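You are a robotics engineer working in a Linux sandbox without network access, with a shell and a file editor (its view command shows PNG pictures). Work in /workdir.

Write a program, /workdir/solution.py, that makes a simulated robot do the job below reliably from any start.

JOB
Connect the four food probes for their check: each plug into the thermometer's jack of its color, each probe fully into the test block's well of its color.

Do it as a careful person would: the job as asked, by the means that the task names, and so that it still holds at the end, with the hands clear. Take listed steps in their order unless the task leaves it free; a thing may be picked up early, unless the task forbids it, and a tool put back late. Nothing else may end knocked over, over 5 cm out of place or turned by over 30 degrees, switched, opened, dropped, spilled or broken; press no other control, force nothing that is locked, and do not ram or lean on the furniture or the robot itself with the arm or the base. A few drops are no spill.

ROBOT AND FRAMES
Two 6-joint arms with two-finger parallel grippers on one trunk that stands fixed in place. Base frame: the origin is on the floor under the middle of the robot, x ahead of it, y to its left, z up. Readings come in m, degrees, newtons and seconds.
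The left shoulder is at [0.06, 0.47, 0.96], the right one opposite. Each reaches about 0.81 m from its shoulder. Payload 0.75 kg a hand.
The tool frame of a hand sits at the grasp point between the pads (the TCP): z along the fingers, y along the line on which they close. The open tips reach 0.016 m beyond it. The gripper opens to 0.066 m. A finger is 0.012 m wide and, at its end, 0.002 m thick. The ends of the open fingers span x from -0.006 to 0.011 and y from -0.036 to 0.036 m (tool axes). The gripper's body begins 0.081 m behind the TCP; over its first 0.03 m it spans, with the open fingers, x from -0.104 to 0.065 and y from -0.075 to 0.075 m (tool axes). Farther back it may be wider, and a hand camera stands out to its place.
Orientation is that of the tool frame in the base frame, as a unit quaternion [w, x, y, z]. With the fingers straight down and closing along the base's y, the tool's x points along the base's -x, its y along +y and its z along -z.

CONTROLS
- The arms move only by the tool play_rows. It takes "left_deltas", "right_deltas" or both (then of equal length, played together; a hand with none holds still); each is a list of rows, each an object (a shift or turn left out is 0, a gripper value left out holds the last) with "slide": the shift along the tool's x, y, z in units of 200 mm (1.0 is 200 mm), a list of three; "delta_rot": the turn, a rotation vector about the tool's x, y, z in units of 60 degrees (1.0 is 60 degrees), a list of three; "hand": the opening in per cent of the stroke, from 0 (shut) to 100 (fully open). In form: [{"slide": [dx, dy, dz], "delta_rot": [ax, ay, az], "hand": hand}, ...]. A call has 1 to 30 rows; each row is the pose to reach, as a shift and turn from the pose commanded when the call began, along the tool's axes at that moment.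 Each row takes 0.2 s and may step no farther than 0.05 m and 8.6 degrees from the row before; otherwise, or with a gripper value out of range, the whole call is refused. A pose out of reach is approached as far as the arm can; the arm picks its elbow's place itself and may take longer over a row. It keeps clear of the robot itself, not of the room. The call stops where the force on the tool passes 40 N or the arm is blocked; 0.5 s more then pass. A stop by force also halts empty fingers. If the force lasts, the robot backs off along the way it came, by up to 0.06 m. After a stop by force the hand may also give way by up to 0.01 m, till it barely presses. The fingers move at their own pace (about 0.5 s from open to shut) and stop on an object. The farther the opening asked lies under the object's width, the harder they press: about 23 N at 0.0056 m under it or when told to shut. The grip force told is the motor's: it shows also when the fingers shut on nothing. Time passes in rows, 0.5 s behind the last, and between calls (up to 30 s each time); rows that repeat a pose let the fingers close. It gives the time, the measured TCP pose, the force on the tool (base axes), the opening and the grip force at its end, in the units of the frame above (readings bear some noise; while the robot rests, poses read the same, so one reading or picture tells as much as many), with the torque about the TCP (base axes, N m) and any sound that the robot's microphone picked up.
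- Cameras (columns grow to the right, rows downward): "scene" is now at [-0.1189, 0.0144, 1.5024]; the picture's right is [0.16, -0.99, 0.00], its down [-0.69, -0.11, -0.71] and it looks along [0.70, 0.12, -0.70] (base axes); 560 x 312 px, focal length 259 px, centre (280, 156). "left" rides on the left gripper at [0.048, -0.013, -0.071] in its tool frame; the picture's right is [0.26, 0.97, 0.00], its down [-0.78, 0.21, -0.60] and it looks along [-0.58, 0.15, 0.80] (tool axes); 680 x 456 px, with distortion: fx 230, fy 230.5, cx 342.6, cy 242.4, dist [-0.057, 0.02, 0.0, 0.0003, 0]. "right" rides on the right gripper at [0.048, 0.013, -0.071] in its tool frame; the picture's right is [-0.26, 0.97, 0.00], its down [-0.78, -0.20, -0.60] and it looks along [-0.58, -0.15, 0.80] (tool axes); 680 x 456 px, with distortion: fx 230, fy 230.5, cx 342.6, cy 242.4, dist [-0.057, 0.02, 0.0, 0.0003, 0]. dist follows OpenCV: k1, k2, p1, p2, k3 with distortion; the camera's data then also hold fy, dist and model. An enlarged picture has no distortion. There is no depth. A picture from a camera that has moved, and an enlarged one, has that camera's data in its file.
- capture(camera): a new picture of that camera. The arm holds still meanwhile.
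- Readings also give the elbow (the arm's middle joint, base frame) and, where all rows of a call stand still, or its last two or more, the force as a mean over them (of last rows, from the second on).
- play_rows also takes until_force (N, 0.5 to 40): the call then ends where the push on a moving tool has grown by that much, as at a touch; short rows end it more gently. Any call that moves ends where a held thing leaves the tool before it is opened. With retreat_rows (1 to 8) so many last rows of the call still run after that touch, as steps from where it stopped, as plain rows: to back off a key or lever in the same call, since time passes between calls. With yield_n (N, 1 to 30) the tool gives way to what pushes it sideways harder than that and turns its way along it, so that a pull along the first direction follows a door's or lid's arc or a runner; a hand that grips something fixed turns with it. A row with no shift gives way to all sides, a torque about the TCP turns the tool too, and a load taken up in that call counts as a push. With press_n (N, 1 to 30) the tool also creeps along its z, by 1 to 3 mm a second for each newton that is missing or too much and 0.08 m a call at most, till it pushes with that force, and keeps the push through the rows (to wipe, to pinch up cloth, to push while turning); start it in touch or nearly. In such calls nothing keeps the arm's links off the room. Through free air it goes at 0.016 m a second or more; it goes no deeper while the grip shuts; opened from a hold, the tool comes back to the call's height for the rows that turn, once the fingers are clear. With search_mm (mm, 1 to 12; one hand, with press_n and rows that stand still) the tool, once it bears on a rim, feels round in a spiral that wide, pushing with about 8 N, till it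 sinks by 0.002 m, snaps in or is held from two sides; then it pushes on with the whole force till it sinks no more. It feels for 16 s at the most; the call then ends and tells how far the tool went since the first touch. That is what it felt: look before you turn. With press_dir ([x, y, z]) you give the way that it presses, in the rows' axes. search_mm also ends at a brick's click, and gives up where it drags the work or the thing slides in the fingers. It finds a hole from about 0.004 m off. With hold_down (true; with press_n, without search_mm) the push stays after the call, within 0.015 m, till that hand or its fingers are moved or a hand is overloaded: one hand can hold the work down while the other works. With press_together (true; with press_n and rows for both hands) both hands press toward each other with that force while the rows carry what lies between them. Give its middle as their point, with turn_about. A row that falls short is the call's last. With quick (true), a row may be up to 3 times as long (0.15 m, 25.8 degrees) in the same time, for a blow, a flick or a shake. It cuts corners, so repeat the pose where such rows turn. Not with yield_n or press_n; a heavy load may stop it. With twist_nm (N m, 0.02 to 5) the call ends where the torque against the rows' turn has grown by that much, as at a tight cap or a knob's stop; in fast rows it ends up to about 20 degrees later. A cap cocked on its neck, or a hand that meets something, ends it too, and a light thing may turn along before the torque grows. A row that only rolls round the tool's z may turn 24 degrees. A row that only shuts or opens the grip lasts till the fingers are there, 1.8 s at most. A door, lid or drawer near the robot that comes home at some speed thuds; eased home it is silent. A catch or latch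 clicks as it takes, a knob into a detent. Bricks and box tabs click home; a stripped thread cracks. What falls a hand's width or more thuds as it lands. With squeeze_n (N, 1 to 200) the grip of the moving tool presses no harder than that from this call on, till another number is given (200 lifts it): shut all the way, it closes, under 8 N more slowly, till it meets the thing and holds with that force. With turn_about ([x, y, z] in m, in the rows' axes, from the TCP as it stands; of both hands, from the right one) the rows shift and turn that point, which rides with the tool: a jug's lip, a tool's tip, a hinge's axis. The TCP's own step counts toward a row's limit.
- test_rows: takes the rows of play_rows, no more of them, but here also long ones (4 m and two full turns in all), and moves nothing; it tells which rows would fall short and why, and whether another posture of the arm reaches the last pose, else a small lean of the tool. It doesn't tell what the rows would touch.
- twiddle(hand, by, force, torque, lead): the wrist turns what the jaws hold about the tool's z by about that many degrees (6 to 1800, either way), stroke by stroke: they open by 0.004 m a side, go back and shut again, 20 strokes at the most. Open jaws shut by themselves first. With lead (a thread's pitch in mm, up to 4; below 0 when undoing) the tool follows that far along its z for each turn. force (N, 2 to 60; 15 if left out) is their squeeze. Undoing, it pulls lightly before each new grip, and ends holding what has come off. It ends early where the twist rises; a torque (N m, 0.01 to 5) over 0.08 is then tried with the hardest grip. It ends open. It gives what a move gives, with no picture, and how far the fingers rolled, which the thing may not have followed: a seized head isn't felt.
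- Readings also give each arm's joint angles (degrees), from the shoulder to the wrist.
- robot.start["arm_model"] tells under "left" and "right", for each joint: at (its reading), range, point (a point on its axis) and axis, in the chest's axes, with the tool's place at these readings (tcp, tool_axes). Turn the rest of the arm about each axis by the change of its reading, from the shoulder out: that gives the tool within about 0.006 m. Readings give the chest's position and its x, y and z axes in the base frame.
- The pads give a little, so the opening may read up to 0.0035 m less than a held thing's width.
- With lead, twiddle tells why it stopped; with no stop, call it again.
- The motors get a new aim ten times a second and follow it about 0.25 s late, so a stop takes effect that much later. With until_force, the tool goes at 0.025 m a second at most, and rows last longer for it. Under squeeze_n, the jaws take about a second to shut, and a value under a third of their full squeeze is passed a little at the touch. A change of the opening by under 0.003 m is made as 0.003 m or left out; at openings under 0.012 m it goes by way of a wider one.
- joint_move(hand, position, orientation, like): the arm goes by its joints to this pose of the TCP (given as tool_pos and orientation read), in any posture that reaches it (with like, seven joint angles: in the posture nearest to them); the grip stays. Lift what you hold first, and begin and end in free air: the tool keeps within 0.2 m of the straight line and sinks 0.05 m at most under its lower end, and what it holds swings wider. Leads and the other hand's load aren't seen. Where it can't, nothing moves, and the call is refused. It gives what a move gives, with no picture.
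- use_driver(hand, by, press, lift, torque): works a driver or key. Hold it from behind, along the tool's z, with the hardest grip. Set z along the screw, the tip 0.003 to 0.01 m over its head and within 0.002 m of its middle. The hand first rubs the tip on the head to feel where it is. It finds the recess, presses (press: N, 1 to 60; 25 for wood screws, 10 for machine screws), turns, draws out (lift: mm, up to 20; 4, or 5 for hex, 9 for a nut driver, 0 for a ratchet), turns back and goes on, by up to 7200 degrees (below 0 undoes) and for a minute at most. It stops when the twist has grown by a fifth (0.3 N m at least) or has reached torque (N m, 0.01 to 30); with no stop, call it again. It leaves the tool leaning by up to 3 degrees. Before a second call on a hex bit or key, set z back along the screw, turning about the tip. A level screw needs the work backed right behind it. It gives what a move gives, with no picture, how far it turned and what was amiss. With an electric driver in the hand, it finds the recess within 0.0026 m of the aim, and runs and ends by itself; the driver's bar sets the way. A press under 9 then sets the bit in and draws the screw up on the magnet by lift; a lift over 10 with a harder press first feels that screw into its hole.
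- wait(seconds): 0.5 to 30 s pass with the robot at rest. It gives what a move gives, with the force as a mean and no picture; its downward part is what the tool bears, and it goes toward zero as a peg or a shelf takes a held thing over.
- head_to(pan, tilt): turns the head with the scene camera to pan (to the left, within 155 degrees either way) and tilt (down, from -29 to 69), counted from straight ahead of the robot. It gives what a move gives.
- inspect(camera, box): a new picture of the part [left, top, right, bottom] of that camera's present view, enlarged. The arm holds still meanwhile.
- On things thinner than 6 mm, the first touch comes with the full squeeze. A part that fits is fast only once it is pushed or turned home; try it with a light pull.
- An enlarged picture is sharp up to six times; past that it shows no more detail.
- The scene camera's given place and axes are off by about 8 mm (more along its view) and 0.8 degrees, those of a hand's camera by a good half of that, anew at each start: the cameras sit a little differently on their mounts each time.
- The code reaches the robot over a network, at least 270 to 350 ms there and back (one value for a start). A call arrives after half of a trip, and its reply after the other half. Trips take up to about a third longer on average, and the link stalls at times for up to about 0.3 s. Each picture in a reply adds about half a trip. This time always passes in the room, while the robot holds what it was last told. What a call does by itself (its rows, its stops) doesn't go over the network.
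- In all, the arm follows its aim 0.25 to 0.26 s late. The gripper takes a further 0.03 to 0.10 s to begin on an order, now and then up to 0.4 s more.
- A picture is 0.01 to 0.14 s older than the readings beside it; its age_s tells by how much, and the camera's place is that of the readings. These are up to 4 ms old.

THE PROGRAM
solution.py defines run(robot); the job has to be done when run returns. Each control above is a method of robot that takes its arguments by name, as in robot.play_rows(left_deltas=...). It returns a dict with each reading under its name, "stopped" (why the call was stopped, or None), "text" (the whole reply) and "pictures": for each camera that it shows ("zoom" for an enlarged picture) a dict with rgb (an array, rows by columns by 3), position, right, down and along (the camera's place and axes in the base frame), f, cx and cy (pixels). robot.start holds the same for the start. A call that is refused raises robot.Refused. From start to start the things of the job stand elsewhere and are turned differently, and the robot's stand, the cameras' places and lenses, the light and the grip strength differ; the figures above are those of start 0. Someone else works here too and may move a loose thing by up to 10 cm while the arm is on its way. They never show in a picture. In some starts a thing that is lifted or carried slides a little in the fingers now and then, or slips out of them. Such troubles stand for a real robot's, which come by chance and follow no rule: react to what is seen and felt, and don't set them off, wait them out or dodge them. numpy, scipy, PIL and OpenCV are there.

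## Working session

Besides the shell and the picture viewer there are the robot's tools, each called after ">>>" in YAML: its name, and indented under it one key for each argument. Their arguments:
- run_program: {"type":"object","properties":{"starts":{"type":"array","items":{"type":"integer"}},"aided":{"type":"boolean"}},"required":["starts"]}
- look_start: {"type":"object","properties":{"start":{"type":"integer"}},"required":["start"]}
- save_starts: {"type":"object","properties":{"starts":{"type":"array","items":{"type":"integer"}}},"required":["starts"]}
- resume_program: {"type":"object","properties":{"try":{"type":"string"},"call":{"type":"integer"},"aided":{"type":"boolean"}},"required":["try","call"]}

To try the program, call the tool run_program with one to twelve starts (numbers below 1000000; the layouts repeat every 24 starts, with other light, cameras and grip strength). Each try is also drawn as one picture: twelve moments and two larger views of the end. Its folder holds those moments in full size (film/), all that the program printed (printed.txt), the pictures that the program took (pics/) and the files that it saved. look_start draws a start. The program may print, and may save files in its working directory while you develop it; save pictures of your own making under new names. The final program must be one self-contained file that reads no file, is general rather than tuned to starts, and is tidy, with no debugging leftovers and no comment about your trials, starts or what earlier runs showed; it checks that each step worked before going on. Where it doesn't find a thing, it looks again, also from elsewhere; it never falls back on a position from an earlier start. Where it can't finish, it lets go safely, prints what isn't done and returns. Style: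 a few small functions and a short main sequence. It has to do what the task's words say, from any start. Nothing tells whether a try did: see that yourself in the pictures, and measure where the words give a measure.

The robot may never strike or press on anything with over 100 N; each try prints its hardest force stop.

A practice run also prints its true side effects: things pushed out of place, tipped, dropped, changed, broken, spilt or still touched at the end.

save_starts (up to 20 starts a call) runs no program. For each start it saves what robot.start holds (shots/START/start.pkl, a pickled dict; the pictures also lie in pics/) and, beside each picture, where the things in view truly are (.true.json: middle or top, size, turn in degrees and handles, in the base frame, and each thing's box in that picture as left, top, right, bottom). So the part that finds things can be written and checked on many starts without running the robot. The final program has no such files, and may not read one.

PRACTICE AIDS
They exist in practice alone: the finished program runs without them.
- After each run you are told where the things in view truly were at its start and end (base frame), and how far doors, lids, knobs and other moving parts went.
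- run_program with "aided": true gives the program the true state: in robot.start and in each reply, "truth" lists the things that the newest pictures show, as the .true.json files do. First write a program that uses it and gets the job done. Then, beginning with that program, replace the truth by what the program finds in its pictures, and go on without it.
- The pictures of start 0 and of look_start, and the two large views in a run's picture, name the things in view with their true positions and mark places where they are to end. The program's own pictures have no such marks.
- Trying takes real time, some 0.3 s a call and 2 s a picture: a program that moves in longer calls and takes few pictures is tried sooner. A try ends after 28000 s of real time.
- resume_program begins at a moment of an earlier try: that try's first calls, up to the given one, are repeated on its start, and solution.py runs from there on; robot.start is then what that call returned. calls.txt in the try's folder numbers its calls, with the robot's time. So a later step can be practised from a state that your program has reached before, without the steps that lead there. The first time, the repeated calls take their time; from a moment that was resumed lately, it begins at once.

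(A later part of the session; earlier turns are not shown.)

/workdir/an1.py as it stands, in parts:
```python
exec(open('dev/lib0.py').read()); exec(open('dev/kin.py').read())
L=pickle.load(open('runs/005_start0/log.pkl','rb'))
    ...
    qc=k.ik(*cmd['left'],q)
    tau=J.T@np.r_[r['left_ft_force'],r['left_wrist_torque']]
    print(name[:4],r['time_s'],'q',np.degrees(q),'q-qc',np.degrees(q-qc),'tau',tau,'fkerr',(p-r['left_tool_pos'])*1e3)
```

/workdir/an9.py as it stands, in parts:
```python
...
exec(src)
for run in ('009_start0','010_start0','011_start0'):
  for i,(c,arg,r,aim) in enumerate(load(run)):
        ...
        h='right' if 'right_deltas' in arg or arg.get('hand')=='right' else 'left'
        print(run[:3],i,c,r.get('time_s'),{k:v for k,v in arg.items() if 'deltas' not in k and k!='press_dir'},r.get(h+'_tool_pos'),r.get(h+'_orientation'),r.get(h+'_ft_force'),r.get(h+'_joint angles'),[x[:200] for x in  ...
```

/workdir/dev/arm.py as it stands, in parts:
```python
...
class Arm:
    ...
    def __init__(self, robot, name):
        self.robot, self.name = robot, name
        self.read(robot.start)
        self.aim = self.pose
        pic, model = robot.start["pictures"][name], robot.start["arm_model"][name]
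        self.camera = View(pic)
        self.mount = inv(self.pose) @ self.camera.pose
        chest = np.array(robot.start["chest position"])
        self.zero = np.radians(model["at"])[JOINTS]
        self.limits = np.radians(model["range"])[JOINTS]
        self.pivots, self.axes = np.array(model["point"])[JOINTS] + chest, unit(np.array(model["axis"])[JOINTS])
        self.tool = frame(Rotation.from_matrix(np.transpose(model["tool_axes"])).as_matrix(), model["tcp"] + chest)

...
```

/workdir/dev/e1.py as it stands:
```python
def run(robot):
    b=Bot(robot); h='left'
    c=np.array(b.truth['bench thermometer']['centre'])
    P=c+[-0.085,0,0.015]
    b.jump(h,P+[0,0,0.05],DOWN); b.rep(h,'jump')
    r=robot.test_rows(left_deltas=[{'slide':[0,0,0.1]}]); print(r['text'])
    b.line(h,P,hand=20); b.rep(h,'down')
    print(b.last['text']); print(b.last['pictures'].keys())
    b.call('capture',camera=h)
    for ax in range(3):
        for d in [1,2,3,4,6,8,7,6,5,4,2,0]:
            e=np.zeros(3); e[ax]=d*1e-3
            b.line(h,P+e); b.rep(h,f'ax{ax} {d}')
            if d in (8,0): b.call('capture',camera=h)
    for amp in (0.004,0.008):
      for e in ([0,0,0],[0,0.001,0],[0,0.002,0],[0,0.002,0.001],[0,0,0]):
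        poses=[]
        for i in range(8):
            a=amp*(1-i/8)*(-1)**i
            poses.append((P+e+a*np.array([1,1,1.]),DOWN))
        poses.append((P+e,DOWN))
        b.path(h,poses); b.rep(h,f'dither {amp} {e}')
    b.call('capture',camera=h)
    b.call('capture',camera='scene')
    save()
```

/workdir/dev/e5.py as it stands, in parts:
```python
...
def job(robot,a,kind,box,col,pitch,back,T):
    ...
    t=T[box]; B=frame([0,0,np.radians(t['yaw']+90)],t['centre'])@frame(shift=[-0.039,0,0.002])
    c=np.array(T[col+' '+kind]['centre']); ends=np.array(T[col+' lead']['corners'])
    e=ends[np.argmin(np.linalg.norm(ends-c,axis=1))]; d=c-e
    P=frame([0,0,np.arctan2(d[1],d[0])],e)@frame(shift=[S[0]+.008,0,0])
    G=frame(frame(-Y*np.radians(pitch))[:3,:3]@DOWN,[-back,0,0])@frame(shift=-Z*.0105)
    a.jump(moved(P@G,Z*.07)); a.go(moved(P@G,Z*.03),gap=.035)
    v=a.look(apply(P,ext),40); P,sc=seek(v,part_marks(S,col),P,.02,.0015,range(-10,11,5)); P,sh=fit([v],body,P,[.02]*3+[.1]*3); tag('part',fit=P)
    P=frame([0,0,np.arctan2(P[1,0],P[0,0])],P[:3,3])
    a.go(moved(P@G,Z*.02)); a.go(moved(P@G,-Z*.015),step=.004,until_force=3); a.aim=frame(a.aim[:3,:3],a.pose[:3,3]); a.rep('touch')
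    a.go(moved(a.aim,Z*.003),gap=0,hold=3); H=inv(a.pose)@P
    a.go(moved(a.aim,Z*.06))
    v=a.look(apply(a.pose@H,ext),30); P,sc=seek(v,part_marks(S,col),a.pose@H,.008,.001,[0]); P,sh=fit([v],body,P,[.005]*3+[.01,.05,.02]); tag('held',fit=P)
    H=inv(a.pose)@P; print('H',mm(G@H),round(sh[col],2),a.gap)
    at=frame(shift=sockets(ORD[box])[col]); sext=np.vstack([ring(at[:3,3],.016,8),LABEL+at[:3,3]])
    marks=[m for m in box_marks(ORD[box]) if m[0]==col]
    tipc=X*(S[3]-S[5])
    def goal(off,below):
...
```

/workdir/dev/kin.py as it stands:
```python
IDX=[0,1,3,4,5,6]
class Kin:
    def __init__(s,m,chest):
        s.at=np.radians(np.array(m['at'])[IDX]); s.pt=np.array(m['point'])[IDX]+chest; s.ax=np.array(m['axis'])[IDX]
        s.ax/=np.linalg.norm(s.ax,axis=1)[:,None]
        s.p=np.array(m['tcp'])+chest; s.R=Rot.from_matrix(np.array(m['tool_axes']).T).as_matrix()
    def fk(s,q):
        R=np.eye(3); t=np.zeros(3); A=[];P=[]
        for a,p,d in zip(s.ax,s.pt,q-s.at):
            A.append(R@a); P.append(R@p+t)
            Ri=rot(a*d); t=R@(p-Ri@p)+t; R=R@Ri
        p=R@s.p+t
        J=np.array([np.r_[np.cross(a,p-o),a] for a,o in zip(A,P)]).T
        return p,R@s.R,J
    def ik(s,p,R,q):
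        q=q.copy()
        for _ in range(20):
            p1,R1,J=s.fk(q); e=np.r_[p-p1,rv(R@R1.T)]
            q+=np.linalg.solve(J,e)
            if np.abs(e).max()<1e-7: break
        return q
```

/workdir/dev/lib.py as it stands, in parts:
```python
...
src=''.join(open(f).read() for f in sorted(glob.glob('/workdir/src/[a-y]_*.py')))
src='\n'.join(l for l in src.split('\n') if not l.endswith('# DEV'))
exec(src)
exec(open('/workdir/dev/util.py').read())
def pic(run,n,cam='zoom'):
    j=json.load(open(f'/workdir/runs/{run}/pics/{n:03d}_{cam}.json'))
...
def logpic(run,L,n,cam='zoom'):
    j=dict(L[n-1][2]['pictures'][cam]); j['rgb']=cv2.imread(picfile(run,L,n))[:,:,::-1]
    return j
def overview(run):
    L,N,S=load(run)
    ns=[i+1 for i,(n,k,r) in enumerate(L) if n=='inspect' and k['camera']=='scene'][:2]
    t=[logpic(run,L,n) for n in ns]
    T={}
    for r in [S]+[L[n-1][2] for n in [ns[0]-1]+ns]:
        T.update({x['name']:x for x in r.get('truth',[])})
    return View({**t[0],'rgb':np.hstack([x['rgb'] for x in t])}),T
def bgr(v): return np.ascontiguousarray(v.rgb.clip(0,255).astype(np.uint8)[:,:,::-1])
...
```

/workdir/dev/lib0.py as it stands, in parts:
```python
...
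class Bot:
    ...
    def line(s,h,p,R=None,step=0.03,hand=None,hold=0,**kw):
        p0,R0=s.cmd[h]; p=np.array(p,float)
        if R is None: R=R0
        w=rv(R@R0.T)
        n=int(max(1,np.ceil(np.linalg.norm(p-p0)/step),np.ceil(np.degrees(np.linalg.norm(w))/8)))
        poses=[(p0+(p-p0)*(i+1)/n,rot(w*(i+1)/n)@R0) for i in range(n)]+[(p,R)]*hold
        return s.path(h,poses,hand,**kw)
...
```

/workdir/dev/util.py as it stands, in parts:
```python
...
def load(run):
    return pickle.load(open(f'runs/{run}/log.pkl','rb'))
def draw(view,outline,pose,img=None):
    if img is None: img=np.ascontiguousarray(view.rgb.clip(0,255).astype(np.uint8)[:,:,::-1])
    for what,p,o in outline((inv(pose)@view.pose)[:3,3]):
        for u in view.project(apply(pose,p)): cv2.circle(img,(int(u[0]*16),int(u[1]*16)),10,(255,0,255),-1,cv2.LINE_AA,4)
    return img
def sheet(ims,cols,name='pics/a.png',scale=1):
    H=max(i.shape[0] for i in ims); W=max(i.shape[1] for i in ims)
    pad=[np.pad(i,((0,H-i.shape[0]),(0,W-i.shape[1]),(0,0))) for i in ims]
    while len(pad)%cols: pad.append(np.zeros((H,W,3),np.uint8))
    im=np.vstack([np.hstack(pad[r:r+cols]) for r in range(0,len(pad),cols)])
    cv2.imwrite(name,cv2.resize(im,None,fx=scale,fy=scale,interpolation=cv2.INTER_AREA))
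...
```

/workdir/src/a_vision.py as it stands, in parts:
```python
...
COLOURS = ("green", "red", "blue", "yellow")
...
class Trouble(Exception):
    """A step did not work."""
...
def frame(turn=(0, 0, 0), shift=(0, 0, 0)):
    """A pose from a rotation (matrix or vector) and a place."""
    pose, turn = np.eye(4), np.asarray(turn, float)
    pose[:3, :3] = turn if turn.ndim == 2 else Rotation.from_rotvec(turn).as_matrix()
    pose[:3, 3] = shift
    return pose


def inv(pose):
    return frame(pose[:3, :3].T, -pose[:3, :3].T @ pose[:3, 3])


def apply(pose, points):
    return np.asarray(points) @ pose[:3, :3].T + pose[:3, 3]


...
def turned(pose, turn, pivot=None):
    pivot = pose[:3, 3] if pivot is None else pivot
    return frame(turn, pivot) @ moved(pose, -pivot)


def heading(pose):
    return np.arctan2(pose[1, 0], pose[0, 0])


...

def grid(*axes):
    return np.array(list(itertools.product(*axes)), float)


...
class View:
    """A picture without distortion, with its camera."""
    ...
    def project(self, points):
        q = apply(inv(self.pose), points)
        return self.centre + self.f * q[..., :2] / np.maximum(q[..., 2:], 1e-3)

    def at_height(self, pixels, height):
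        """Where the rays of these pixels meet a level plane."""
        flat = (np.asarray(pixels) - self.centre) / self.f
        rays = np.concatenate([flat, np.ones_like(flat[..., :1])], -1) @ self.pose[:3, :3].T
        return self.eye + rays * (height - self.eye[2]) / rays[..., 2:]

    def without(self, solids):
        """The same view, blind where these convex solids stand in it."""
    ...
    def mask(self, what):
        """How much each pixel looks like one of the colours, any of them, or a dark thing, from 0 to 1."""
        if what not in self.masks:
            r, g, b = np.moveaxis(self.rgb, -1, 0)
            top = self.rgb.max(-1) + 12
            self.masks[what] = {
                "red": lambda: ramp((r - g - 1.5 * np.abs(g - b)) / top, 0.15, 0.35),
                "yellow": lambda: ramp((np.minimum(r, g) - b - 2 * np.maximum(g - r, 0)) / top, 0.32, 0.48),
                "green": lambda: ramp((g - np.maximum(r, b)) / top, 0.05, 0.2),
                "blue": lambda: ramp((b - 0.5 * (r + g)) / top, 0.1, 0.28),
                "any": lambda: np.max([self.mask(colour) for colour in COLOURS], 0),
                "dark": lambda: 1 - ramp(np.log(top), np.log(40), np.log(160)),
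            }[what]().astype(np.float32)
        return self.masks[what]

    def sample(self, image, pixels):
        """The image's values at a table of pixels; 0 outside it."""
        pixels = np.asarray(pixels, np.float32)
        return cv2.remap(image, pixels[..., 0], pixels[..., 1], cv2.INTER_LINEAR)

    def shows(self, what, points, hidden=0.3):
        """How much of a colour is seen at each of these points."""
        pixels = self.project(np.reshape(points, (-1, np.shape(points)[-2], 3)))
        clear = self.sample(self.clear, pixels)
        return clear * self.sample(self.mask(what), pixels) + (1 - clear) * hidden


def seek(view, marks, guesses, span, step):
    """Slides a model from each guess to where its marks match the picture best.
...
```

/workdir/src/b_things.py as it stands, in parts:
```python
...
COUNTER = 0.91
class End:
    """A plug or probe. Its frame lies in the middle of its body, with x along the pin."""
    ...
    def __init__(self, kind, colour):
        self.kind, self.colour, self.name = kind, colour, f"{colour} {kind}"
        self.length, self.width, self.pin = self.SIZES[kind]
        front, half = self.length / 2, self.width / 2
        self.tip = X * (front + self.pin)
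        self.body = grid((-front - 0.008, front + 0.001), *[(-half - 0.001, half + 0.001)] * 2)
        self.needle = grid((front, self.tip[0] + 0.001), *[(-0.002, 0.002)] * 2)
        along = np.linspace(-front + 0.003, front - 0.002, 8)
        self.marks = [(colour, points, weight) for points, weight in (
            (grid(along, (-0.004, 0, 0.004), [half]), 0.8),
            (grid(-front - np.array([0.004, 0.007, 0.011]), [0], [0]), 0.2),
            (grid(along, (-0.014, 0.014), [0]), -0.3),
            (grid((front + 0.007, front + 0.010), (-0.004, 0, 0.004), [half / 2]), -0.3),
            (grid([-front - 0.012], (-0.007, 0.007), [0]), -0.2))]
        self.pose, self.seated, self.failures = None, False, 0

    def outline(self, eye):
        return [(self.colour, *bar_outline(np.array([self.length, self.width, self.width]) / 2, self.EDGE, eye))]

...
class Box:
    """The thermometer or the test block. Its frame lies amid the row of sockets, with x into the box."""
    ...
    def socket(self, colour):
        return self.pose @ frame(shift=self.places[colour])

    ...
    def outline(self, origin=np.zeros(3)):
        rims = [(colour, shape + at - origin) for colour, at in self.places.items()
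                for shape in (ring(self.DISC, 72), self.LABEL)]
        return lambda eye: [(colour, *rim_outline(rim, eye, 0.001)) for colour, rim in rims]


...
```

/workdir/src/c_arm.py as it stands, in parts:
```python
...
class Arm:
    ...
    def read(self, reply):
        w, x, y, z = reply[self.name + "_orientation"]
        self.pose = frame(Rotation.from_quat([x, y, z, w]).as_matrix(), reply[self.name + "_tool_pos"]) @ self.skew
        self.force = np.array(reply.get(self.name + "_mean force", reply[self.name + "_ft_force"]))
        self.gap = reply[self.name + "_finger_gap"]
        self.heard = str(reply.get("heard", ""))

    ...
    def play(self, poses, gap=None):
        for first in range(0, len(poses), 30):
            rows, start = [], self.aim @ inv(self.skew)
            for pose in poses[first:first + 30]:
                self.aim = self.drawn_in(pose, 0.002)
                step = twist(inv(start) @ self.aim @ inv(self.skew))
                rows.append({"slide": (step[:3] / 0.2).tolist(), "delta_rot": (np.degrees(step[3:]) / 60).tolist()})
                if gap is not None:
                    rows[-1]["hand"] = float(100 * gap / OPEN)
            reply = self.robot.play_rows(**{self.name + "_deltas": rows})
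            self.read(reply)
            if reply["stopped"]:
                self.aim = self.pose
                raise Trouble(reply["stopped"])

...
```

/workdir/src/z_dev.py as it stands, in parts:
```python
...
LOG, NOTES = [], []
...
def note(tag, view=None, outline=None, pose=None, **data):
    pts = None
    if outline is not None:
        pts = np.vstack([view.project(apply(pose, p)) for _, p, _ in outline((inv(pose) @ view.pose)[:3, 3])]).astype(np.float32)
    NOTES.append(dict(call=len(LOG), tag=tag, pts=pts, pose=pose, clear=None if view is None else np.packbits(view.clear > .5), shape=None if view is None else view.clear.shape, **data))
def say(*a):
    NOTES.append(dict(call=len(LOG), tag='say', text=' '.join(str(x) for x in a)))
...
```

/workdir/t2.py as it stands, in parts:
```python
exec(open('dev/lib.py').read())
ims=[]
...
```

```bash
cd /workdir && cat > t3.py <<'EOF'
exec(open('dev/lib.py').read())
Rot=Rotation; rot=lambda v:Rot.from_rotvec(v).as_matrix(); rv=lambda R:Rot.from_matrix(R).as_rotvec()
exec(open('dev/kin.py').read())
import matplotlib; matplotlib.use('Agg'); import matplotlib.pyplot as plt
fig,ax=plt.subplots(2,3,figsize=(15,9))
for run in ('008_start0','009_start0','010_start0','011_start0'):
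    L=pickle.load(open(f'runs/{run}/log.pkl','rb'))
    S=pickle.load(open('shots/0/start.pkl','rb'))
    K={h:Kin(S['arm_model'][h],np.array(S['chest position'])) for h in ('left','right')}
    D=[];Tq=[]; prev=None
    # aim after a call = aim stored with next call of the same arm
    calls=[l for l in L if l[0]=='play_rows']
    for l in calls:
        name,args,r,aim=l[:4]
        h='left' if 'left_deltas' in args else 'right'
        if any(k in args for k in ('press_n','yield_n','until_force')) or r['stopped']: continue
        row=args[h+'_deltas'][-1]
        A=aim@frame(np.radians(np.array(row['delta_rot'])*60),np.array(row['slide'])*.2)
        q=np.radians(r[h+'_joint angles'])[IDX]
        p,R,J=K[h].fk(q)
        w,x,y,z=r[h+'_orientation']; Rr=Rot.from_quat([x,y,z,w]).as_matrix()
        e=np.r_[A[:3,3]-r[h+'_tool_pos'],rv(A[:3,:3]@Rr.T)]
        q1=K[h].ik(p+e[:3],rot(e[3:])@R,q)
        D.append(q1-q); Tq.append(-J.T@np.r_[r[h+'_ft_force'],r[h+'_wrist_torque']])
    D,Tq=np.array(D),np.array(Tq)
    for j in range(6):
        ax.flat[j].plot(np.degrees(D[:,j]),Tq[:,j],'.',label=run); ax.flat[j].grid(True)
    print(run,len(D),[round(np.polyfit(D[:,j],Tq[:,j],1)[0],1) for j in range(6)])
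ax.flat[0].legend(); plt.tight_layout(); plt.savefig('pics/a.png',dpi=75)
EOF
rm -f pics/a.png; python3 t3.py
```

```text
Traceback (most recent call last):
  File "/workdir/t3.py", line 4, in <module>
    import matplotlib; matplotlib.use('Agg'); import matplotlib.pyplot as plt
    ^^^^^^^^^^^^^^^^^
ModuleNotFoundError: No module named 'matplotlib'
```

View /workdir/pics/a.png

```text
The path /workdir/pics/a.png does not exist. Please provide a valid path.
```

```bash
cd /workdir && cat >> dev/lib.py <<'EOF'
def plot(series,w=400,h=300,title=''):
    im=np.full((h,w,3),255,np.uint8); A=np.vstack([np.c_[x,y] for x,y in series]); lo,hi=A.min(0),A.max(0); sp=np.maximum(hi-lo,1e-9)
    f=lambda p:(int(30+(p[0]-lo[0])/sp[0]*(w-40)),int(h-20-(p[1]-lo[1])/sp[1]*(h-40)))
    cv2.line(im,f((lo[0],0)),f((hi[0],0)),(200,200,200)); cv2.line(im,f((0,lo[1])),f((0,hi[1])),(200,200,200))
    for (x,y),c in zip(series,itertools.cycle([(255,0,0),(0,150,0),(0,0,255),(0,150,200),(150,0,150),(0,0,0)])):
        for p in zip(x,y): cv2.circle(im,f(p),2,c,-1)
    cv2.putText(im,f'{title} x {lo[0]:.3g}..{hi[0]:.3g} y {lo[1]:.3g}..{hi[1]:.3g}',(3,12),0,0.4,(0,0,0),1)
    return im
EOF
python3 - <<'EOF'
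s=open('/workdir/t3.py').read()
s=s.replace("import matplotlib; matplotlib.use('Agg'); import matplotlib.pyplot as plt\nfig,ax=plt.subplots(2,3,figsize=(15,9))","SER=[[] for _ in range(6)]")
s=s.replace("ax.flat[j].plot(np.degrees(D[:,j]),Tq[:,j],'.',label=run); ax.flat[j].grid(True)","SER[j].append((np.degrees(D[:,j]),Tq[:,j]))")
s=s.replace("ax.flat[0].legend(); plt.tight_layout(); plt.savefig('pics/a.png',dpi=75)","sheet([plot(SER[j],title=f'j{j}') for j in range(6)],3)")
open('/workdir/t3.py','w').write(s)
EOF
python3 t3.py
```

```text
008_start0 1 [np.float64(6.3), np.float64(3.0), np.float64(0.7), np.float64(-13.4), np.float64(0.8), np.float64(2.0)]
009_start0 57 [np.float64(18.3), np.float64(2.8), np.float64(3.2), np.float64(35.5), np.float64(8.4), np.float64(-0.0)]
010_start0 60 [np.float64(18.4), np.float64(2.3), np.float64(6.6), np.float64(1.0), np.float64(4.6), np.float64(-0.0)]
011_start0 72 [np.float64(1.3), np.float64(0.1), np.float64(-0.0), np.float64(0.0), np.float64(0.0), np.float64(0.0)]/workdir/t3.py:27: RankWarning: Polyfit may be poorly conditioned
  print(run,len(D),[round(np.polyfit(D[:,j],Tq[:,j],1)[0],1) for j in range(6)])
/workdir/t3.py:27: RankWarning: Polyfit may be poorly conditioned
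  print(run,len(D),[round(np.polyfit(D[:,j],Tq[:,j],1)[0],1) for j in range(6)])
/workdir/t3.py:27: RankWarning: Polyfit may be poorly conditioned
  print(run,len(D),[round(np.polyfit(D[:,j],Tq[:,j],1)[0],1) for j in range(6)])
/workdir/t3.py:27: RankWarning: Polyfit may be poorly conditioned
  print(run,len(D),[round(np.polyfit(D[:,j],Tq[:,j],1)[0],1) for j in range(6)])
/workdir/t3.py:27: RankWarning: Polyfit may be poorly conditioned
  print(run,len(D),[round(np.polyfit(D[:,j],Tq[:,j],1)[0],1) for j in range(6)])
/workdir/t3.py:27: RankWarning: Polyfit may be poorly conditioned
  print(run,len(D),[round(np.polyfit(D[:,j],Tq[:,j],1)[0],1) for j in range(6)])
```

View /workdir/pics/a.png

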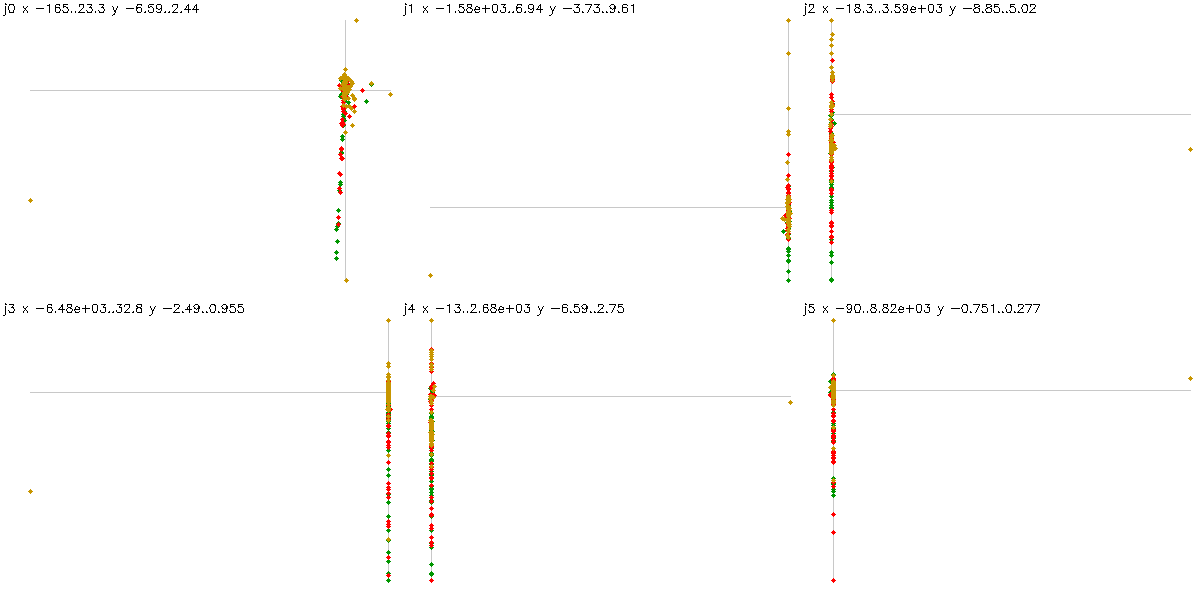

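```bash
cd /workdir && sed -i "s/    D,Tq=np.array(D),np.array(Tq)/    D,Tq=np.array(D),np.array(Tq); k=np.abs(np.degrees(D)).max(1)<9; D,Tq=D[k],Tq[k]/; s/'008_start0',//; s/,'011_start0'//" t3.py && python3 t3.py
```

```text
009_start0 51 [np.float64(61.2), np.float64(14.6), np.float64(25.7), np.float64(41.6), np.float64(10.6), np.float64(2.7)]
010_start0 54 [np.float64(39.5), np.float64(0.3), np.float64(48.3), np.float64(23.7), np.float64(-5.4), np.float64(2.2)]
```

View /workdir/pics/a.png

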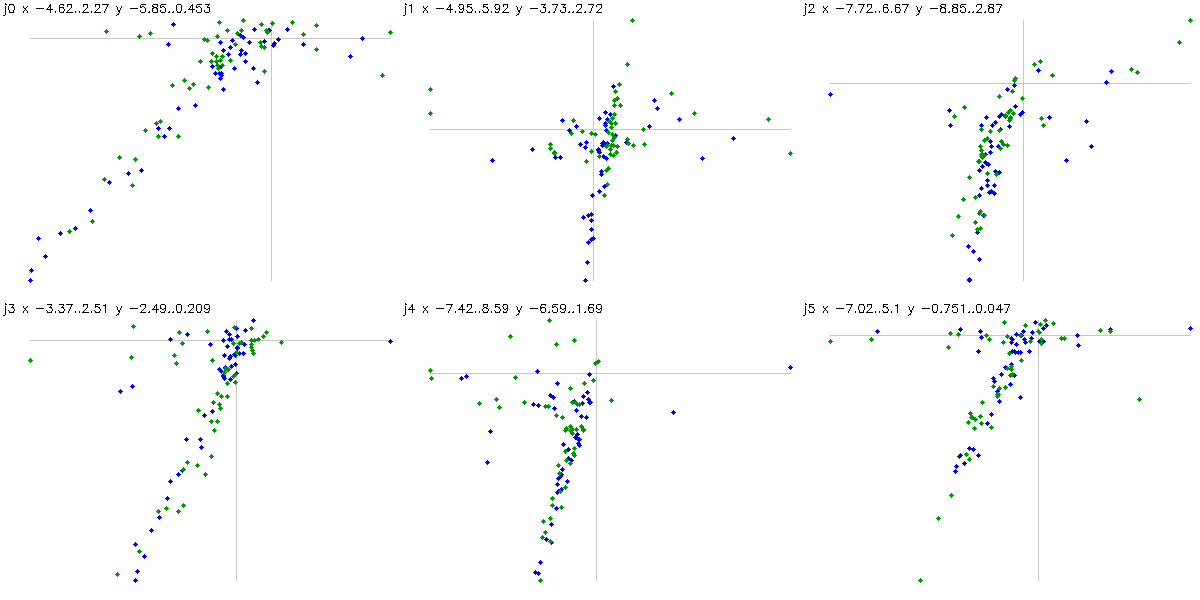

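```bash
cd /workdir && cat >> t3.py <<'EOF'
from scipy.stats import theilslopes
for j in range(6):
    x=np.radians(np.concatenate([s[0] for s in SER[j]])); y=np.concatenate([s[1] for s in SER[j]])
    # regress lag on torque robustly
    from scipy.optimize import least_squares
    r=least_squares(lambda p:(x-p[0]*y-p[1])/0.003,[0.01,0],loss='cauchy')
    print(j,'K',1/r.x[0],'offset deg',np.degrees(r.x[1]))
EOF
python3 t3.py | tail -6
```

```text
0 K 78.39905005999027 offset deg -0.43906900603341553
1 K 262.363538077758 offset deg 0.48031800528059804
2 K 257.9401957063499 offset deg -0.3925451176506994
3 K 80.33009506742891 offset deg 0.09746838236875745
4 K 158.2897806057315 offset deg -0.31267223658844
5 K 10.891532064866588 offset deg -0.4489356746788254
```

```bash
cd /workdir && cat > src/d_survey.py <<'EOF'


# The survey from the head


def take_overview(robot, pan):
    """Two enlarged pictures of the counter from the head camera, joined side by side."""
    robot.head_to(pan=pan, tilt=46)
    whole = View(robot.capture(camera="scene")["pictures"]["scene"])
    pixels = whole.project(grid((0.21, 0.69), (-0.58, 0.58), [COUNTER]))
    low, high = pixels.min(0), pixels.max(0)
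    size = whole.size * min(np.max((high - low) / whole.size / [2, 1]), 0.5)
    left, top = np.clip((low + high) / 2 - size * [1, 0.5], 0, whole.size - size * [2, 1])
    tiles = [robot.inspect(camera="scene", box=[float(v) for v in (x, top, x + size[0], top + size[1])])
             for x in (left, left + size[0])]
    tiles = [tile["pictures"]["zoom"] for tile in tiles]
    return View({**tiles[0], "rgb": np.hstack([tile["rgb"] for tile in tiles])})


def blobs(view, what, size, count):
    """The pixels where most of a colour lies together, the plainest first."""
    amount = cv2.blur(view.mask(what) * view.clear, size)
    for _ in range(count):
        _, top, _, pixel = cv2.minMaxLoc(amount)
        if top > 0.2:
            yield pixel
        cv2.ellipse(amount, (pixel, (2.5 * size[0], 2.5 * size[1]), 0), 0, -1)


def find_boxes(view):
    """The dark thermometer and the light block, by the kind of end that they take, with their order of colours."""
    marks = [("any", np.vstack([Box.SPOTS + at for at in Box.PLACES]), 1), ("any", Box.GAPS, -0.6)]
    guesses = [frame(Z * np.radians(yaw), [0.44, y, COUNTER + Box.HEIGHT])
               for yaw in range(-24, 25, 8) for y in np.arange(-0.375, 0.4, 0.25)]
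    boxes = []
    for _ in range(2):
        pose, _ = seek(view, marks, guesses, 0.13, 0.005)
        pose, score = seek(view, marks, turns(pose, 6, 2), 0.005, 0.001)
        seen = {colour: view.shows(colour, apply(pose, Box.SPOTS + Box.PLACES[:, None])).mean(1) for colour in COLOURS}
        order = max(itertools.permutations(COLOURS), key=lambda one: sum(seen[c][i] for i, c in enumerate(one)))
        box = Box(order, pose)
        note("box", view, box.outline(), pose, score=score)  # DEV
        if min(seen[colour][i] for i, colour in enumerate(order)) < 0.3:
            raise Trouble("the thermometer and the test block are not both in sight")
        boxes.append((np.median(view.shows("dark", apply(pose, Box.GAPS))), box))
        view = view.without([apply(pose, Box.CORNERS)])
    boxes.sort(key=lambda pair: pair[0])
    return {"probe": boxes[0][1], "plug": boxes[1][1]}


def find_end(view, end):
    """Where a loose end lies, or None."""
    height = COUNTER + end.width / 2
    spots = [view.at_height(pixel, height) for pixel in blobs(view, end.colour, (11, 9), 8)]
    guesses = [frame(Z * np.radians(yaw), spot) for spot in spots for yaw in range(0, 360, 15)]
    if not guesses:
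        return None
    pose, _ = seek(view, end.marks, guesses, 0.018, 0.003)
    pose, score = seek(view, end.marks, turns(pose, 12, 3), 0.004, 0.001)
    note(end.name, view, end.outline, pose, score=score)  # DEV
    return pose if score > 0.5 else None


def find_ends(view, ends, boxes):
    """Tells for each end whether it sits in its socket, and else where it lies."""
    back = max(box.pose[0, 3] for box in boxes.values()) + 0.08
    view = view.without([apply(box.pose, Box.CORNERS) for box in boxes.values()]
                        + [grid((back, 2), (-2, 2), [COUNTER])])
    for end in sorted(ends, key=lambda end: (not end.seated, -end.length)):
        end.pose = boxes[end.kind].socket(end.colour) @ end.home if end.seated else find_end(view, end)
        if end.pose is not None:
            view = view.without([apply(end.pose, end.body)])
EOF
python3 - <<'EOF'
s=open('/workdir/src/a_vision.py').read()
s=s.replace('''def grid(*axes):''','''def turns(pose, span, step):
    """The pose, turned about the upright by up to so many degrees either way."""
    return [turned(pose, Z * np.radians(angle)) for angle in np.arange(-span, span + step / 2, step)]


def grid(*axes):''')
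open('/workdir/src/a_vision.py','w').write(s)
s=open('/workdir/src/b_things.py').read()
s=s.replace('''        self.tip = X * (front + self.pin)
''','''        self.tip, self.home = X * (front + self.pin), frame(shift=-X * front)
''')
open('/workdir/src/b_things.py','w').write(s)
s=open('/workdir/dev/lib.py').read()
s=s.replace("src='\\n'.join(l for l in src.split('\\n') if not l.endswith('# DEV'))\n","NOTES=[]\ndef note(tag,view=None,outline=None,pose=None,**k): NOTES.append(dict(tag=tag,view=view,outline=outline,pose=pose,**k))\ndef say(*a): pass\n")
s+='''
def true_end(T,kind,col):
    e=End(kind,col); c=np.array(T[e.name]['centre']); ends=np.array(T[col+' lead']['corners'])
    p=ends[np.argmin(np.linalg.norm(ends-c,axis=1))]; d=c-p
    return frame([0,0,np.arctan2(d[1],d[0])],p)@frame(shift=[e.length/2+.008,0,0])
def true_box(T,kind):
    t=T['bench thermometer' if kind=='plug' else 'test block']; return frame([0,0,np.radians(t['yaw']+90)],t['centre'])@frame(shift=[-0.039,0,0.002])
'''
open('/workdir/dev/lib.py','w').write(s)
EOF
cat > t4.py <<'EOF'
exec(open('dev/lib.py').read())
import time
for s in range(24,36):
    v,T=overview(f'012_start{s}'); NOTES.clear(); t=time.time()
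    boxes=find_boxes(v); ends=[End(k,c) for k in ('plug','probe') for c in COLOURS]; find_ends(v,ends,boxes)
    print(s,round(time.time()-t,1),[''.join(c[0] for c in b.places) for b in boxes.values()],np.round([n['score'] for n in NOTES],2))
    def err(a,b): return '%3.0f %3.0f %3.0f'%(*(a[:2,3]-b[:2,3])*1e3,np.degrees(heading(inv(b)@a)))
    print('   ',' | '.join([err(b.pose,true_box(T,k)) for k,b in boxes.items()]+[err(e.pose,true_end(T,e.kind,e.colour)) if e.pose is not None and e.name in T else 'none' for e in ends]))
EOF
python3 t4.py
```

```text
24 1.4 ['grby', 'rygb'] [1.   0.93 0.98 0.99 1.   0.84 1.   0.99 1.   0.99]
      2  -6   1 |  -5  -6  -1 |  -9 -12   3 |  -5 -10   5 |  -7 -13   1 |  -6 -11   0 |   3  -5   1 |   7  -6   3 |   4  -6   1 |  -3  -3  -8
25 1.4 ['grby', 'rygb'] [1.   0.96 0.99 0.99 1.   0.84 0.99 0.99 1.   0.73]
    -10  -1   1 | -14   5   1 | -23  -4 154 | -19  -0   3 | -23  -4 163 | -22 -516 180 | -12   4  -1 |  -9   1  -0 | -13   2  -2 | -17 501 -179
26 1.4 ['grby', 'rygb'] [1.   0.98 1.   0.99 1.   0.91 0.99 1.   1.   1.  ]
     23 -14   1 |  19  -7   0 |  13 -18 155 |  16 -11   3 |  15 -11   1 |  16 -12  -3 |  20  -7   2 |  22 -10  -0 |  20  -9  -1 |  18  -9  -2
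27 1.4 ['grby', 'rygb'] [1.   1.   0.99 0.99 1.   0.91 1.   1.   0.99 1.  ]
     13   3   1 |  16   7  -2 |  16   6  -1 |  15   6   0 |  17   8   0 |  15   6   0 |  13   7  -2 |  12   8  -1 |  10   9  -2 |   9   8  -0
28 1.4 ['grby', 'rygb'] [1.   0.99 0.98 1.   1.   0.86 1.   1.   1.   0.8 ]
     30  -5   0 |  27   2  -0 |  24   2  -2 |  23   2  -1 |  20   0   2 |  -6 -490   5 |  29  -1   0 |  26   1   1 |  25   0   2 |  43 497 179
29 1.4 ['grby', 'rygb'] [1.   0.93 0.92 0.9  0.98 0.78 0.99 1.   0.99 0.76]
     -2  -1   0 |  -4   1   0 |  -6  -2   1 |  -6  -2   4 |  -7  -3   4 |  -7 -497   9 |  -2   1  -2 |  -3   2  -1 |  -5   3  -1 | -14 493 -177
30 1.4 ['grby', 'rygb'] [1.   0.96 0.97 0.99 0.99 0.83 0.99 1.   1.   0.74]
     -9  -5   1 | -10  -5  -1 | -12 -10   3 | -11  -8  -1 | -12 -12   2 | -15 -518 174 |  -7  -3  -0 |  -9  -1   2 |  -9  -2   1 | -14 489 180
31 1.4 ['grby', 'rygb'] [1.   0.96 0.87 0.96 1.   0.88 0.99 1.   0.99 0.76]
     28 -12   0 |  25   6   0 |  19  10  -1 |  15   6   0 |   8  -0 160 |   9 -529 177 |  21  -5  -4 |  21 -11  -0 |  17 -10   0 |   4 502 -177
32 1.5 ['grby', 'rygb'] [1.   0.93 0.98 0.97 1.   0.84 1.   1.   1.   0.73]
     12 -10  -1 |  18 -10  -1 |  19 -12   0 |  17 -13  -1 |  17 -12  -1 |   5 -521 177 |  11  -6  -2 |   8  -5  -4 |  11  -5  -2 |  15 486 180
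33 1.5 ['grby', 'rygb'] [1.   0.98 0.95 0.98 0.98 0.85 0.97 0.99 1.   0.98]
      7 -13   2 |   3  -8  -1 |  -1 -12   0 |   0 -11   0 |  -1 -12   2 |  -0 -13  -1 |   6  -7   1 |   6  -8  -0 |   4  -7  -1 |   1  -4  -3
34 1.5 ['grby', 'rygb'] [1.   0.95 0.96 0.97 0.99 0.77 1.   0.99 1.   0.79]
    -14  -1   1 | -12  -3  -1 | -11 -10   0 | -10  -8   0 | -10 -10  -1 | -95 -490 159 | -11   4  -1 | -12   4  -0 | -11   2  -3 |  57 479 -22
35 1.5 ['grby', 'rygb'] [1.   1.   1.   1.   1.   0.99 1.   1.   1.   1.  ]
     -6  10  -0 |  -2   9  -2 |   2   8   0 |  -2   3 157 |  -4   2 160 |   1   9  -3 |  -5  14   1 |  -6  13  -4 |  -7  15  -3 |  -6  15  -1
```

```bash
cd /workdir && cat > t5.py <<'EOF'
exec(open('dev/lib.py').read())
ims=[]
for s in (25,34,35):
    v,T=overview(f'012_start{s}'); NOTES.clear()
    boxes=find_boxes(v); ends=[End(k,c) for k in ('plug','probe') for c in COLOURS]; find_ends(v,ends,boxes)
    im=bgr(v)
    for n in NOTES[2:]: draw(v,n['outline'],n['pose'],im)
    m=np.dstack([v.mask('blue'),v.mask('green')+v.mask('yellow'),v.mask('red')+v.mask('yellow')]).clip(0,1)*255
    ims+= [im[40:,180:1000],m.astype(np.uint8)[40:,180:1000]]
sheet(ims,1,scale=1.2)
EOF
rm pics/a.png; python3 t5.py
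```

```text
(no output)
```

View /workdir/pics/a.png

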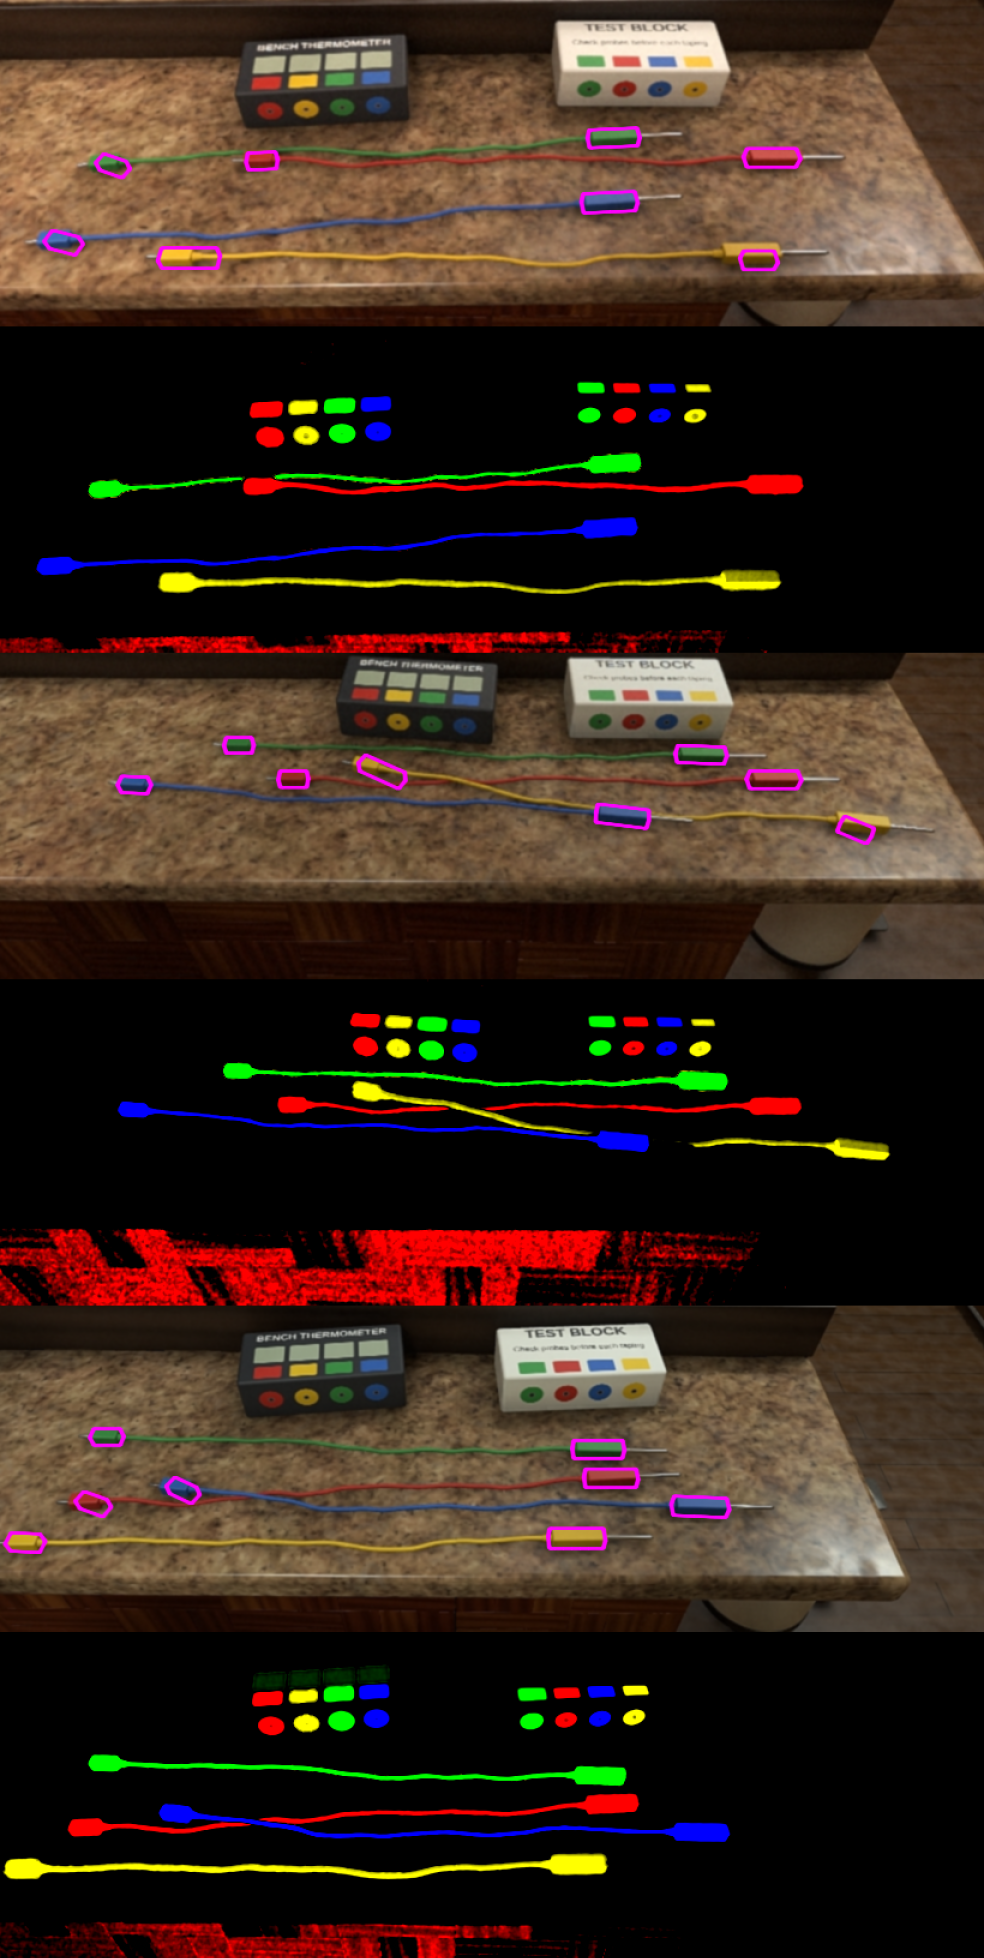

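```bash
cd /workdir && cat > t6.py <<'EOF'
exec(open('dev/lib.py').read())
from scipy import ndimage as ni
def feats(rgb):
    r,g,b=np.moveaxis(rgb,-1,0); top=rgb.max(-1)+12
    f1=(np.minimum(r,g)-b-2*np.maximum(g-r,0))/top
    f2=(g-(r+b)/2-2*np.maximum(g-0.9*r,0))/top
    f3=(g-0.3*r-0.7*b-3*np.maximum(g-0.95*r,0))/top
    return f1,f2,f3
for s in range(24,36):
    run=f'012_start{s}'; v,T=overview(run); out=[]
    e=End('probe','yellow'); P=true_end(T,'probe','yellow')
    P,_=seek(v,e.marks,[P],0.03,0.001)
    top=v.project(apply(P,grid(np.linspace(-.018,.018,9),(-.002,0,.002),[.007])))[None]
    cnt=v.project(grid(np.linspace(.3,.42,40),np.linspace(.45,.6,60),[.91]))[None]
    for f in feats(v.rgb):
        f=f.astype(np.float32); a=v.sample(f,top); c=v.sample(f,cnt)
        out.append('top %.2f cnt %.2f/%.2f'%(np.median(a),np.median(c),np.percentile(c,99.5)))
    L,N,S=load(run); hv=View(logpic(run,L,8)); hand=['%.2f/%.2f'%(np.median(f),np.percentile(f,93)) for f in feats(hv.rgb)]
    print(s,' | '.join(out),hand)
EOF
python3 t6.py
```

```text
24 top 0.45 cnt 0.21/0.24 | top 0.15 cnt -0.00/0.03 | top 0.27 cnt 0.08/0.11 ['0.17/0.23', '-0.01/0.02', '0.06/0.10']
25 top 0.41 cnt 0.22/0.24 | top 0.10 cnt -0.02/0.01 | top 0.23 cnt 0.07/0.10 ['0.19/0.23', '-0.01/0.01', '0.07/0.10']
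26 top 0.46 cnt 0.25/0.27 | top 0.15 cnt 0.01/0.04 | top 0.27 cnt 0.11/0.13 ['0.22/0.25', '0.01/0.03', '0.09/0.11']
27 top 0.46 cnt 0.25/0.27 | top 0.13 cnt -0.00/0.03 | top 0.26 cnt 0.10/0.12 ['0.23/0.26', '0.00/0.03', '0.09/0.12']
28 top 0.56 cnt 0.23/0.25 | top 0.16 cnt 0.01/0.04 | top 0.32 cnt 0.10/0.12 ['0.20/0.23', '-0.01/0.01', '0.07/0.10']
29 top 0.40 cnt 0.21/0.24 | top 0.10 cnt -0.03/-0.00 | top 0.22 cnt 0.07/0.09 ['0.17/0.22', '-0.02/0.00', '0.05/0.08']
30 top 0.43 cnt 0.21/0.24 | top 0.11 cnt -0.03/0.01 | top 0.24 cnt 0.07/0.09 ['0.20/0.24', '-0.02/0.00', '0.07/0.09']
31 top 0.43 cnt 0.24/0.27 | top 0.12 cnt -0.00/0.03 | top 0.24 cnt 0.10/0.13 ['0.21/0.25', '0.00/0.02', '0.08/0.11']
32 top 0.44 cnt 0.20/0.23 | top 0.15 cnt -0.00/0.03 | top 0.27 cnt 0.08/0.11 ['0.17/0.22', '-0.01/0.01', '0.06/0.09']
33 top 0.46 cnt 0.22/0.24 | top 0.11 cnt -0.02/0.01 | top 0.25 cnt 0.07/0.10 ['0.20/0.24', '-0.04/-0.02', '0.06/0.08']
34 top 0.56 cnt 0.22/0.25 | top 0.16 cnt 0.00/0.03 | top 0.32 cnt 0.09/0.11 ['0.18/0.22', '-0.01/0.01', '0.07/0.09']
35 top 0.51 cnt 0.21/0.23 | top 0.18 cnt 0.01/0.04 | top 0.31 cnt 0.09/0.11 ['0.19/0.24', '0.01/0.03', '0.08/0.11']
```

```bash
cd /workdir && python3 - <<'EOF'
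s=open('/workdir/src/a_vision.py').read()
s=s.replace("/ top, 0.32, 0.48)","/ top, 0.29, 0.41)")
open('/workdir/src/a_vision.py','w').write(s)
s=open('/workdir/src/b_things.py').read()
old=s[s.index("        along = np.linspace(-front + 0.003"):s.index("        self.pose, self.seated")]
new='''        along, sides = np.linspace(-front + 0.001, front - 0.001, 8), np.linspace(-0.011, 0.011, 7)
        self.marks = [(colour, points, weight) for points, weight in (
            (grid(along, *[(0.002 - half, half - 0.002)] * 2), 0.8),
            (grid(-front - np.array([0.005, 0.009, 0.013, 0.017]), [0], [-0.001]), 0.2),
            (grid(along, (-0.016, 0.016), [0]), -0.3),
            (grid(front + np.array([0.008, 0.012, 0.016]), sides, [0]), -0.5),
            (grid(-front - np.array([0.011, 0.016]), (-0.007, 0.007), [0]), -0.2))]
'''
open('/workdir/src/b_things.py','w').write(s.replace(old,new))
EOF
python3 t4.py
```

```text
24 1.8 ['grby', 'rygb'] [1.   0.98 0.95 0.97 0.94 0.99 0.97 0.97 0.97 1.  ]
      2  -6   1 |  -5  -8  -1 |  -8 -11   0 |  -4  -9   2 |  -6 -11  -2 |  -5 -10   0 |   4  -4   1 |   7  -7  -0 |   5  -6   1 |   4  -8   1
25 1.8 ['grby', 'rygb'] [1.   1.   0.98 1.   0.97 0.96 0.96 0.98 0.97 1.  ]
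    -10  -1   1 | -14   5  -1 | -18   5   1 | -17   2   3 | -20   5   1 | -17   3  -3 | -11   3  -1 |  -9  -1  -0 | -12   2   1 | -13   0   1
26 1.8 ['grby', 'rygb'] [1.   1.   0.99 0.99 0.96 1.   0.99 0.98 0.96 1.  ]
     22 -13   1 |  20  -8  -2 |  16 -10   2 |  17 -11   3 |  18 -10  -2 |  16 -10   0 |  21  -9   2 |  22 -11  -0 |  21 -11  -1 |  20 -12   1
27 1.8 ['grby', 'rygb'] [1.   1.   0.97 0.99 0.94 1.   0.98 0.99 0.96 1.  ]
     13   3   1 |  16   6  -2 |  18   8  -4 |  15   6   3 |  17   9   0 |  16   6  -3 |  13   7  -2 |  12   6  -1 |  13   7   1 |  11   7  -0
28 1.7 ['grby', 'rygb'] [1.   1.   1.   0.98 0.97 0.92 0.99 0.99 0.98 1.  ]
     30  -5   0 |  27   2  -2 |  25   2   1 |  24   4  -1 |  23   3   2 |  23   1  -4 |  29  -2   0 |  27  -0   1 |  25  -0   2 |  24  -1  -1
29 1.7 ['grby', 'rygb'] [1.   0.97 0.93 0.96 0.89 0.92 0.95 0.99 0.95 0.97]
     -2  -1   0 |  -5   0  -2 |  -4  -2   1 |  -4  -1   1 |  -6  -3   4 |  -7  -2   0 |  -1   1  -2 |  -1   0   2 |  -2  -3  -1 |  -3   1  -0
30 1.7 ['grby', 'rygb'] [1.   0.99 0.96 0.98 0.95 0.98 0.93 0.97 0.95 1.  ]
     -9  -4  -1 | -10  -5  -3 | -10  -9   0 |  -9  -7  -4 | -10  -9  -1 |  -9  -7   0 |  -8  -3  -0 |  -8  -2   2 |  -9  -1   1 |  -9  -2  -0
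31 1.7 ['grby', 'rygb'] [1.   0.98 1.   1.   0.99 1.   0.99 1.   0.99 1.  ]
     28 -12   0 |  25   6   0 |  20  12  -1 |  15   7   6 |  11   9  -2 |   9   5   0 |  25  -9   2 |  21 -13  -0 |  18 -10   0 |  15 -15  -0
32 1.8 ['grby', 'rygb'] [1.   0.97 0.95 0.93 0.94 0.95 0.97 0.99 0.99 1.  ]
     12 -10  -1 |  16 -11  -3 |  20 -11   0 |  17 -12   2 |  18 -10  -1 |  20 -11  -6 |  11  -8  -2 |   9  -3  -4 |  11  -3  -2 |  11  -6  -0
33 1.8 ['grby', 'rygb'] [1.   1.   0.98 1.   0.95 0.99 0.96 0.98 0.94 0.99]
      7 -13   2 |   3 -10  -1 |   1 -12   0 |   2 -11   0 |   1 -12  -1 |   0 -11  -1 |   7  -9   1 |   6 -10  -0 |   5  -8   2 |   4  -8  -0
34 1.8 ['grby', 'rygb'] [1.   0.99 0.97 0.95 0.94 0.93 0.97 0.96 0.96 0.99]
    -14  -1   1 | -13  -4  -1 | -10  -9   0 |  -9  -7   0 |  -8  -8  -4 |  -9  -6  -3 | -11   3   2 | -12   5  -0 |  -9   3  -0 | -11   5  -1
35 1.8 ['grby', 'rygb'] [1.   1.   0.98 0.95 0.97 0.99 0.99 0.99 1.   1.  ]
     -5   9  -2 |  -1   8  -4 |   2  10  -3 |   2  11   1 |   0  10  -2 |   1  10   0 |  -4  12   1 |  -6  15  -1 |  -6  13  -0 |  -5  13  -1
```

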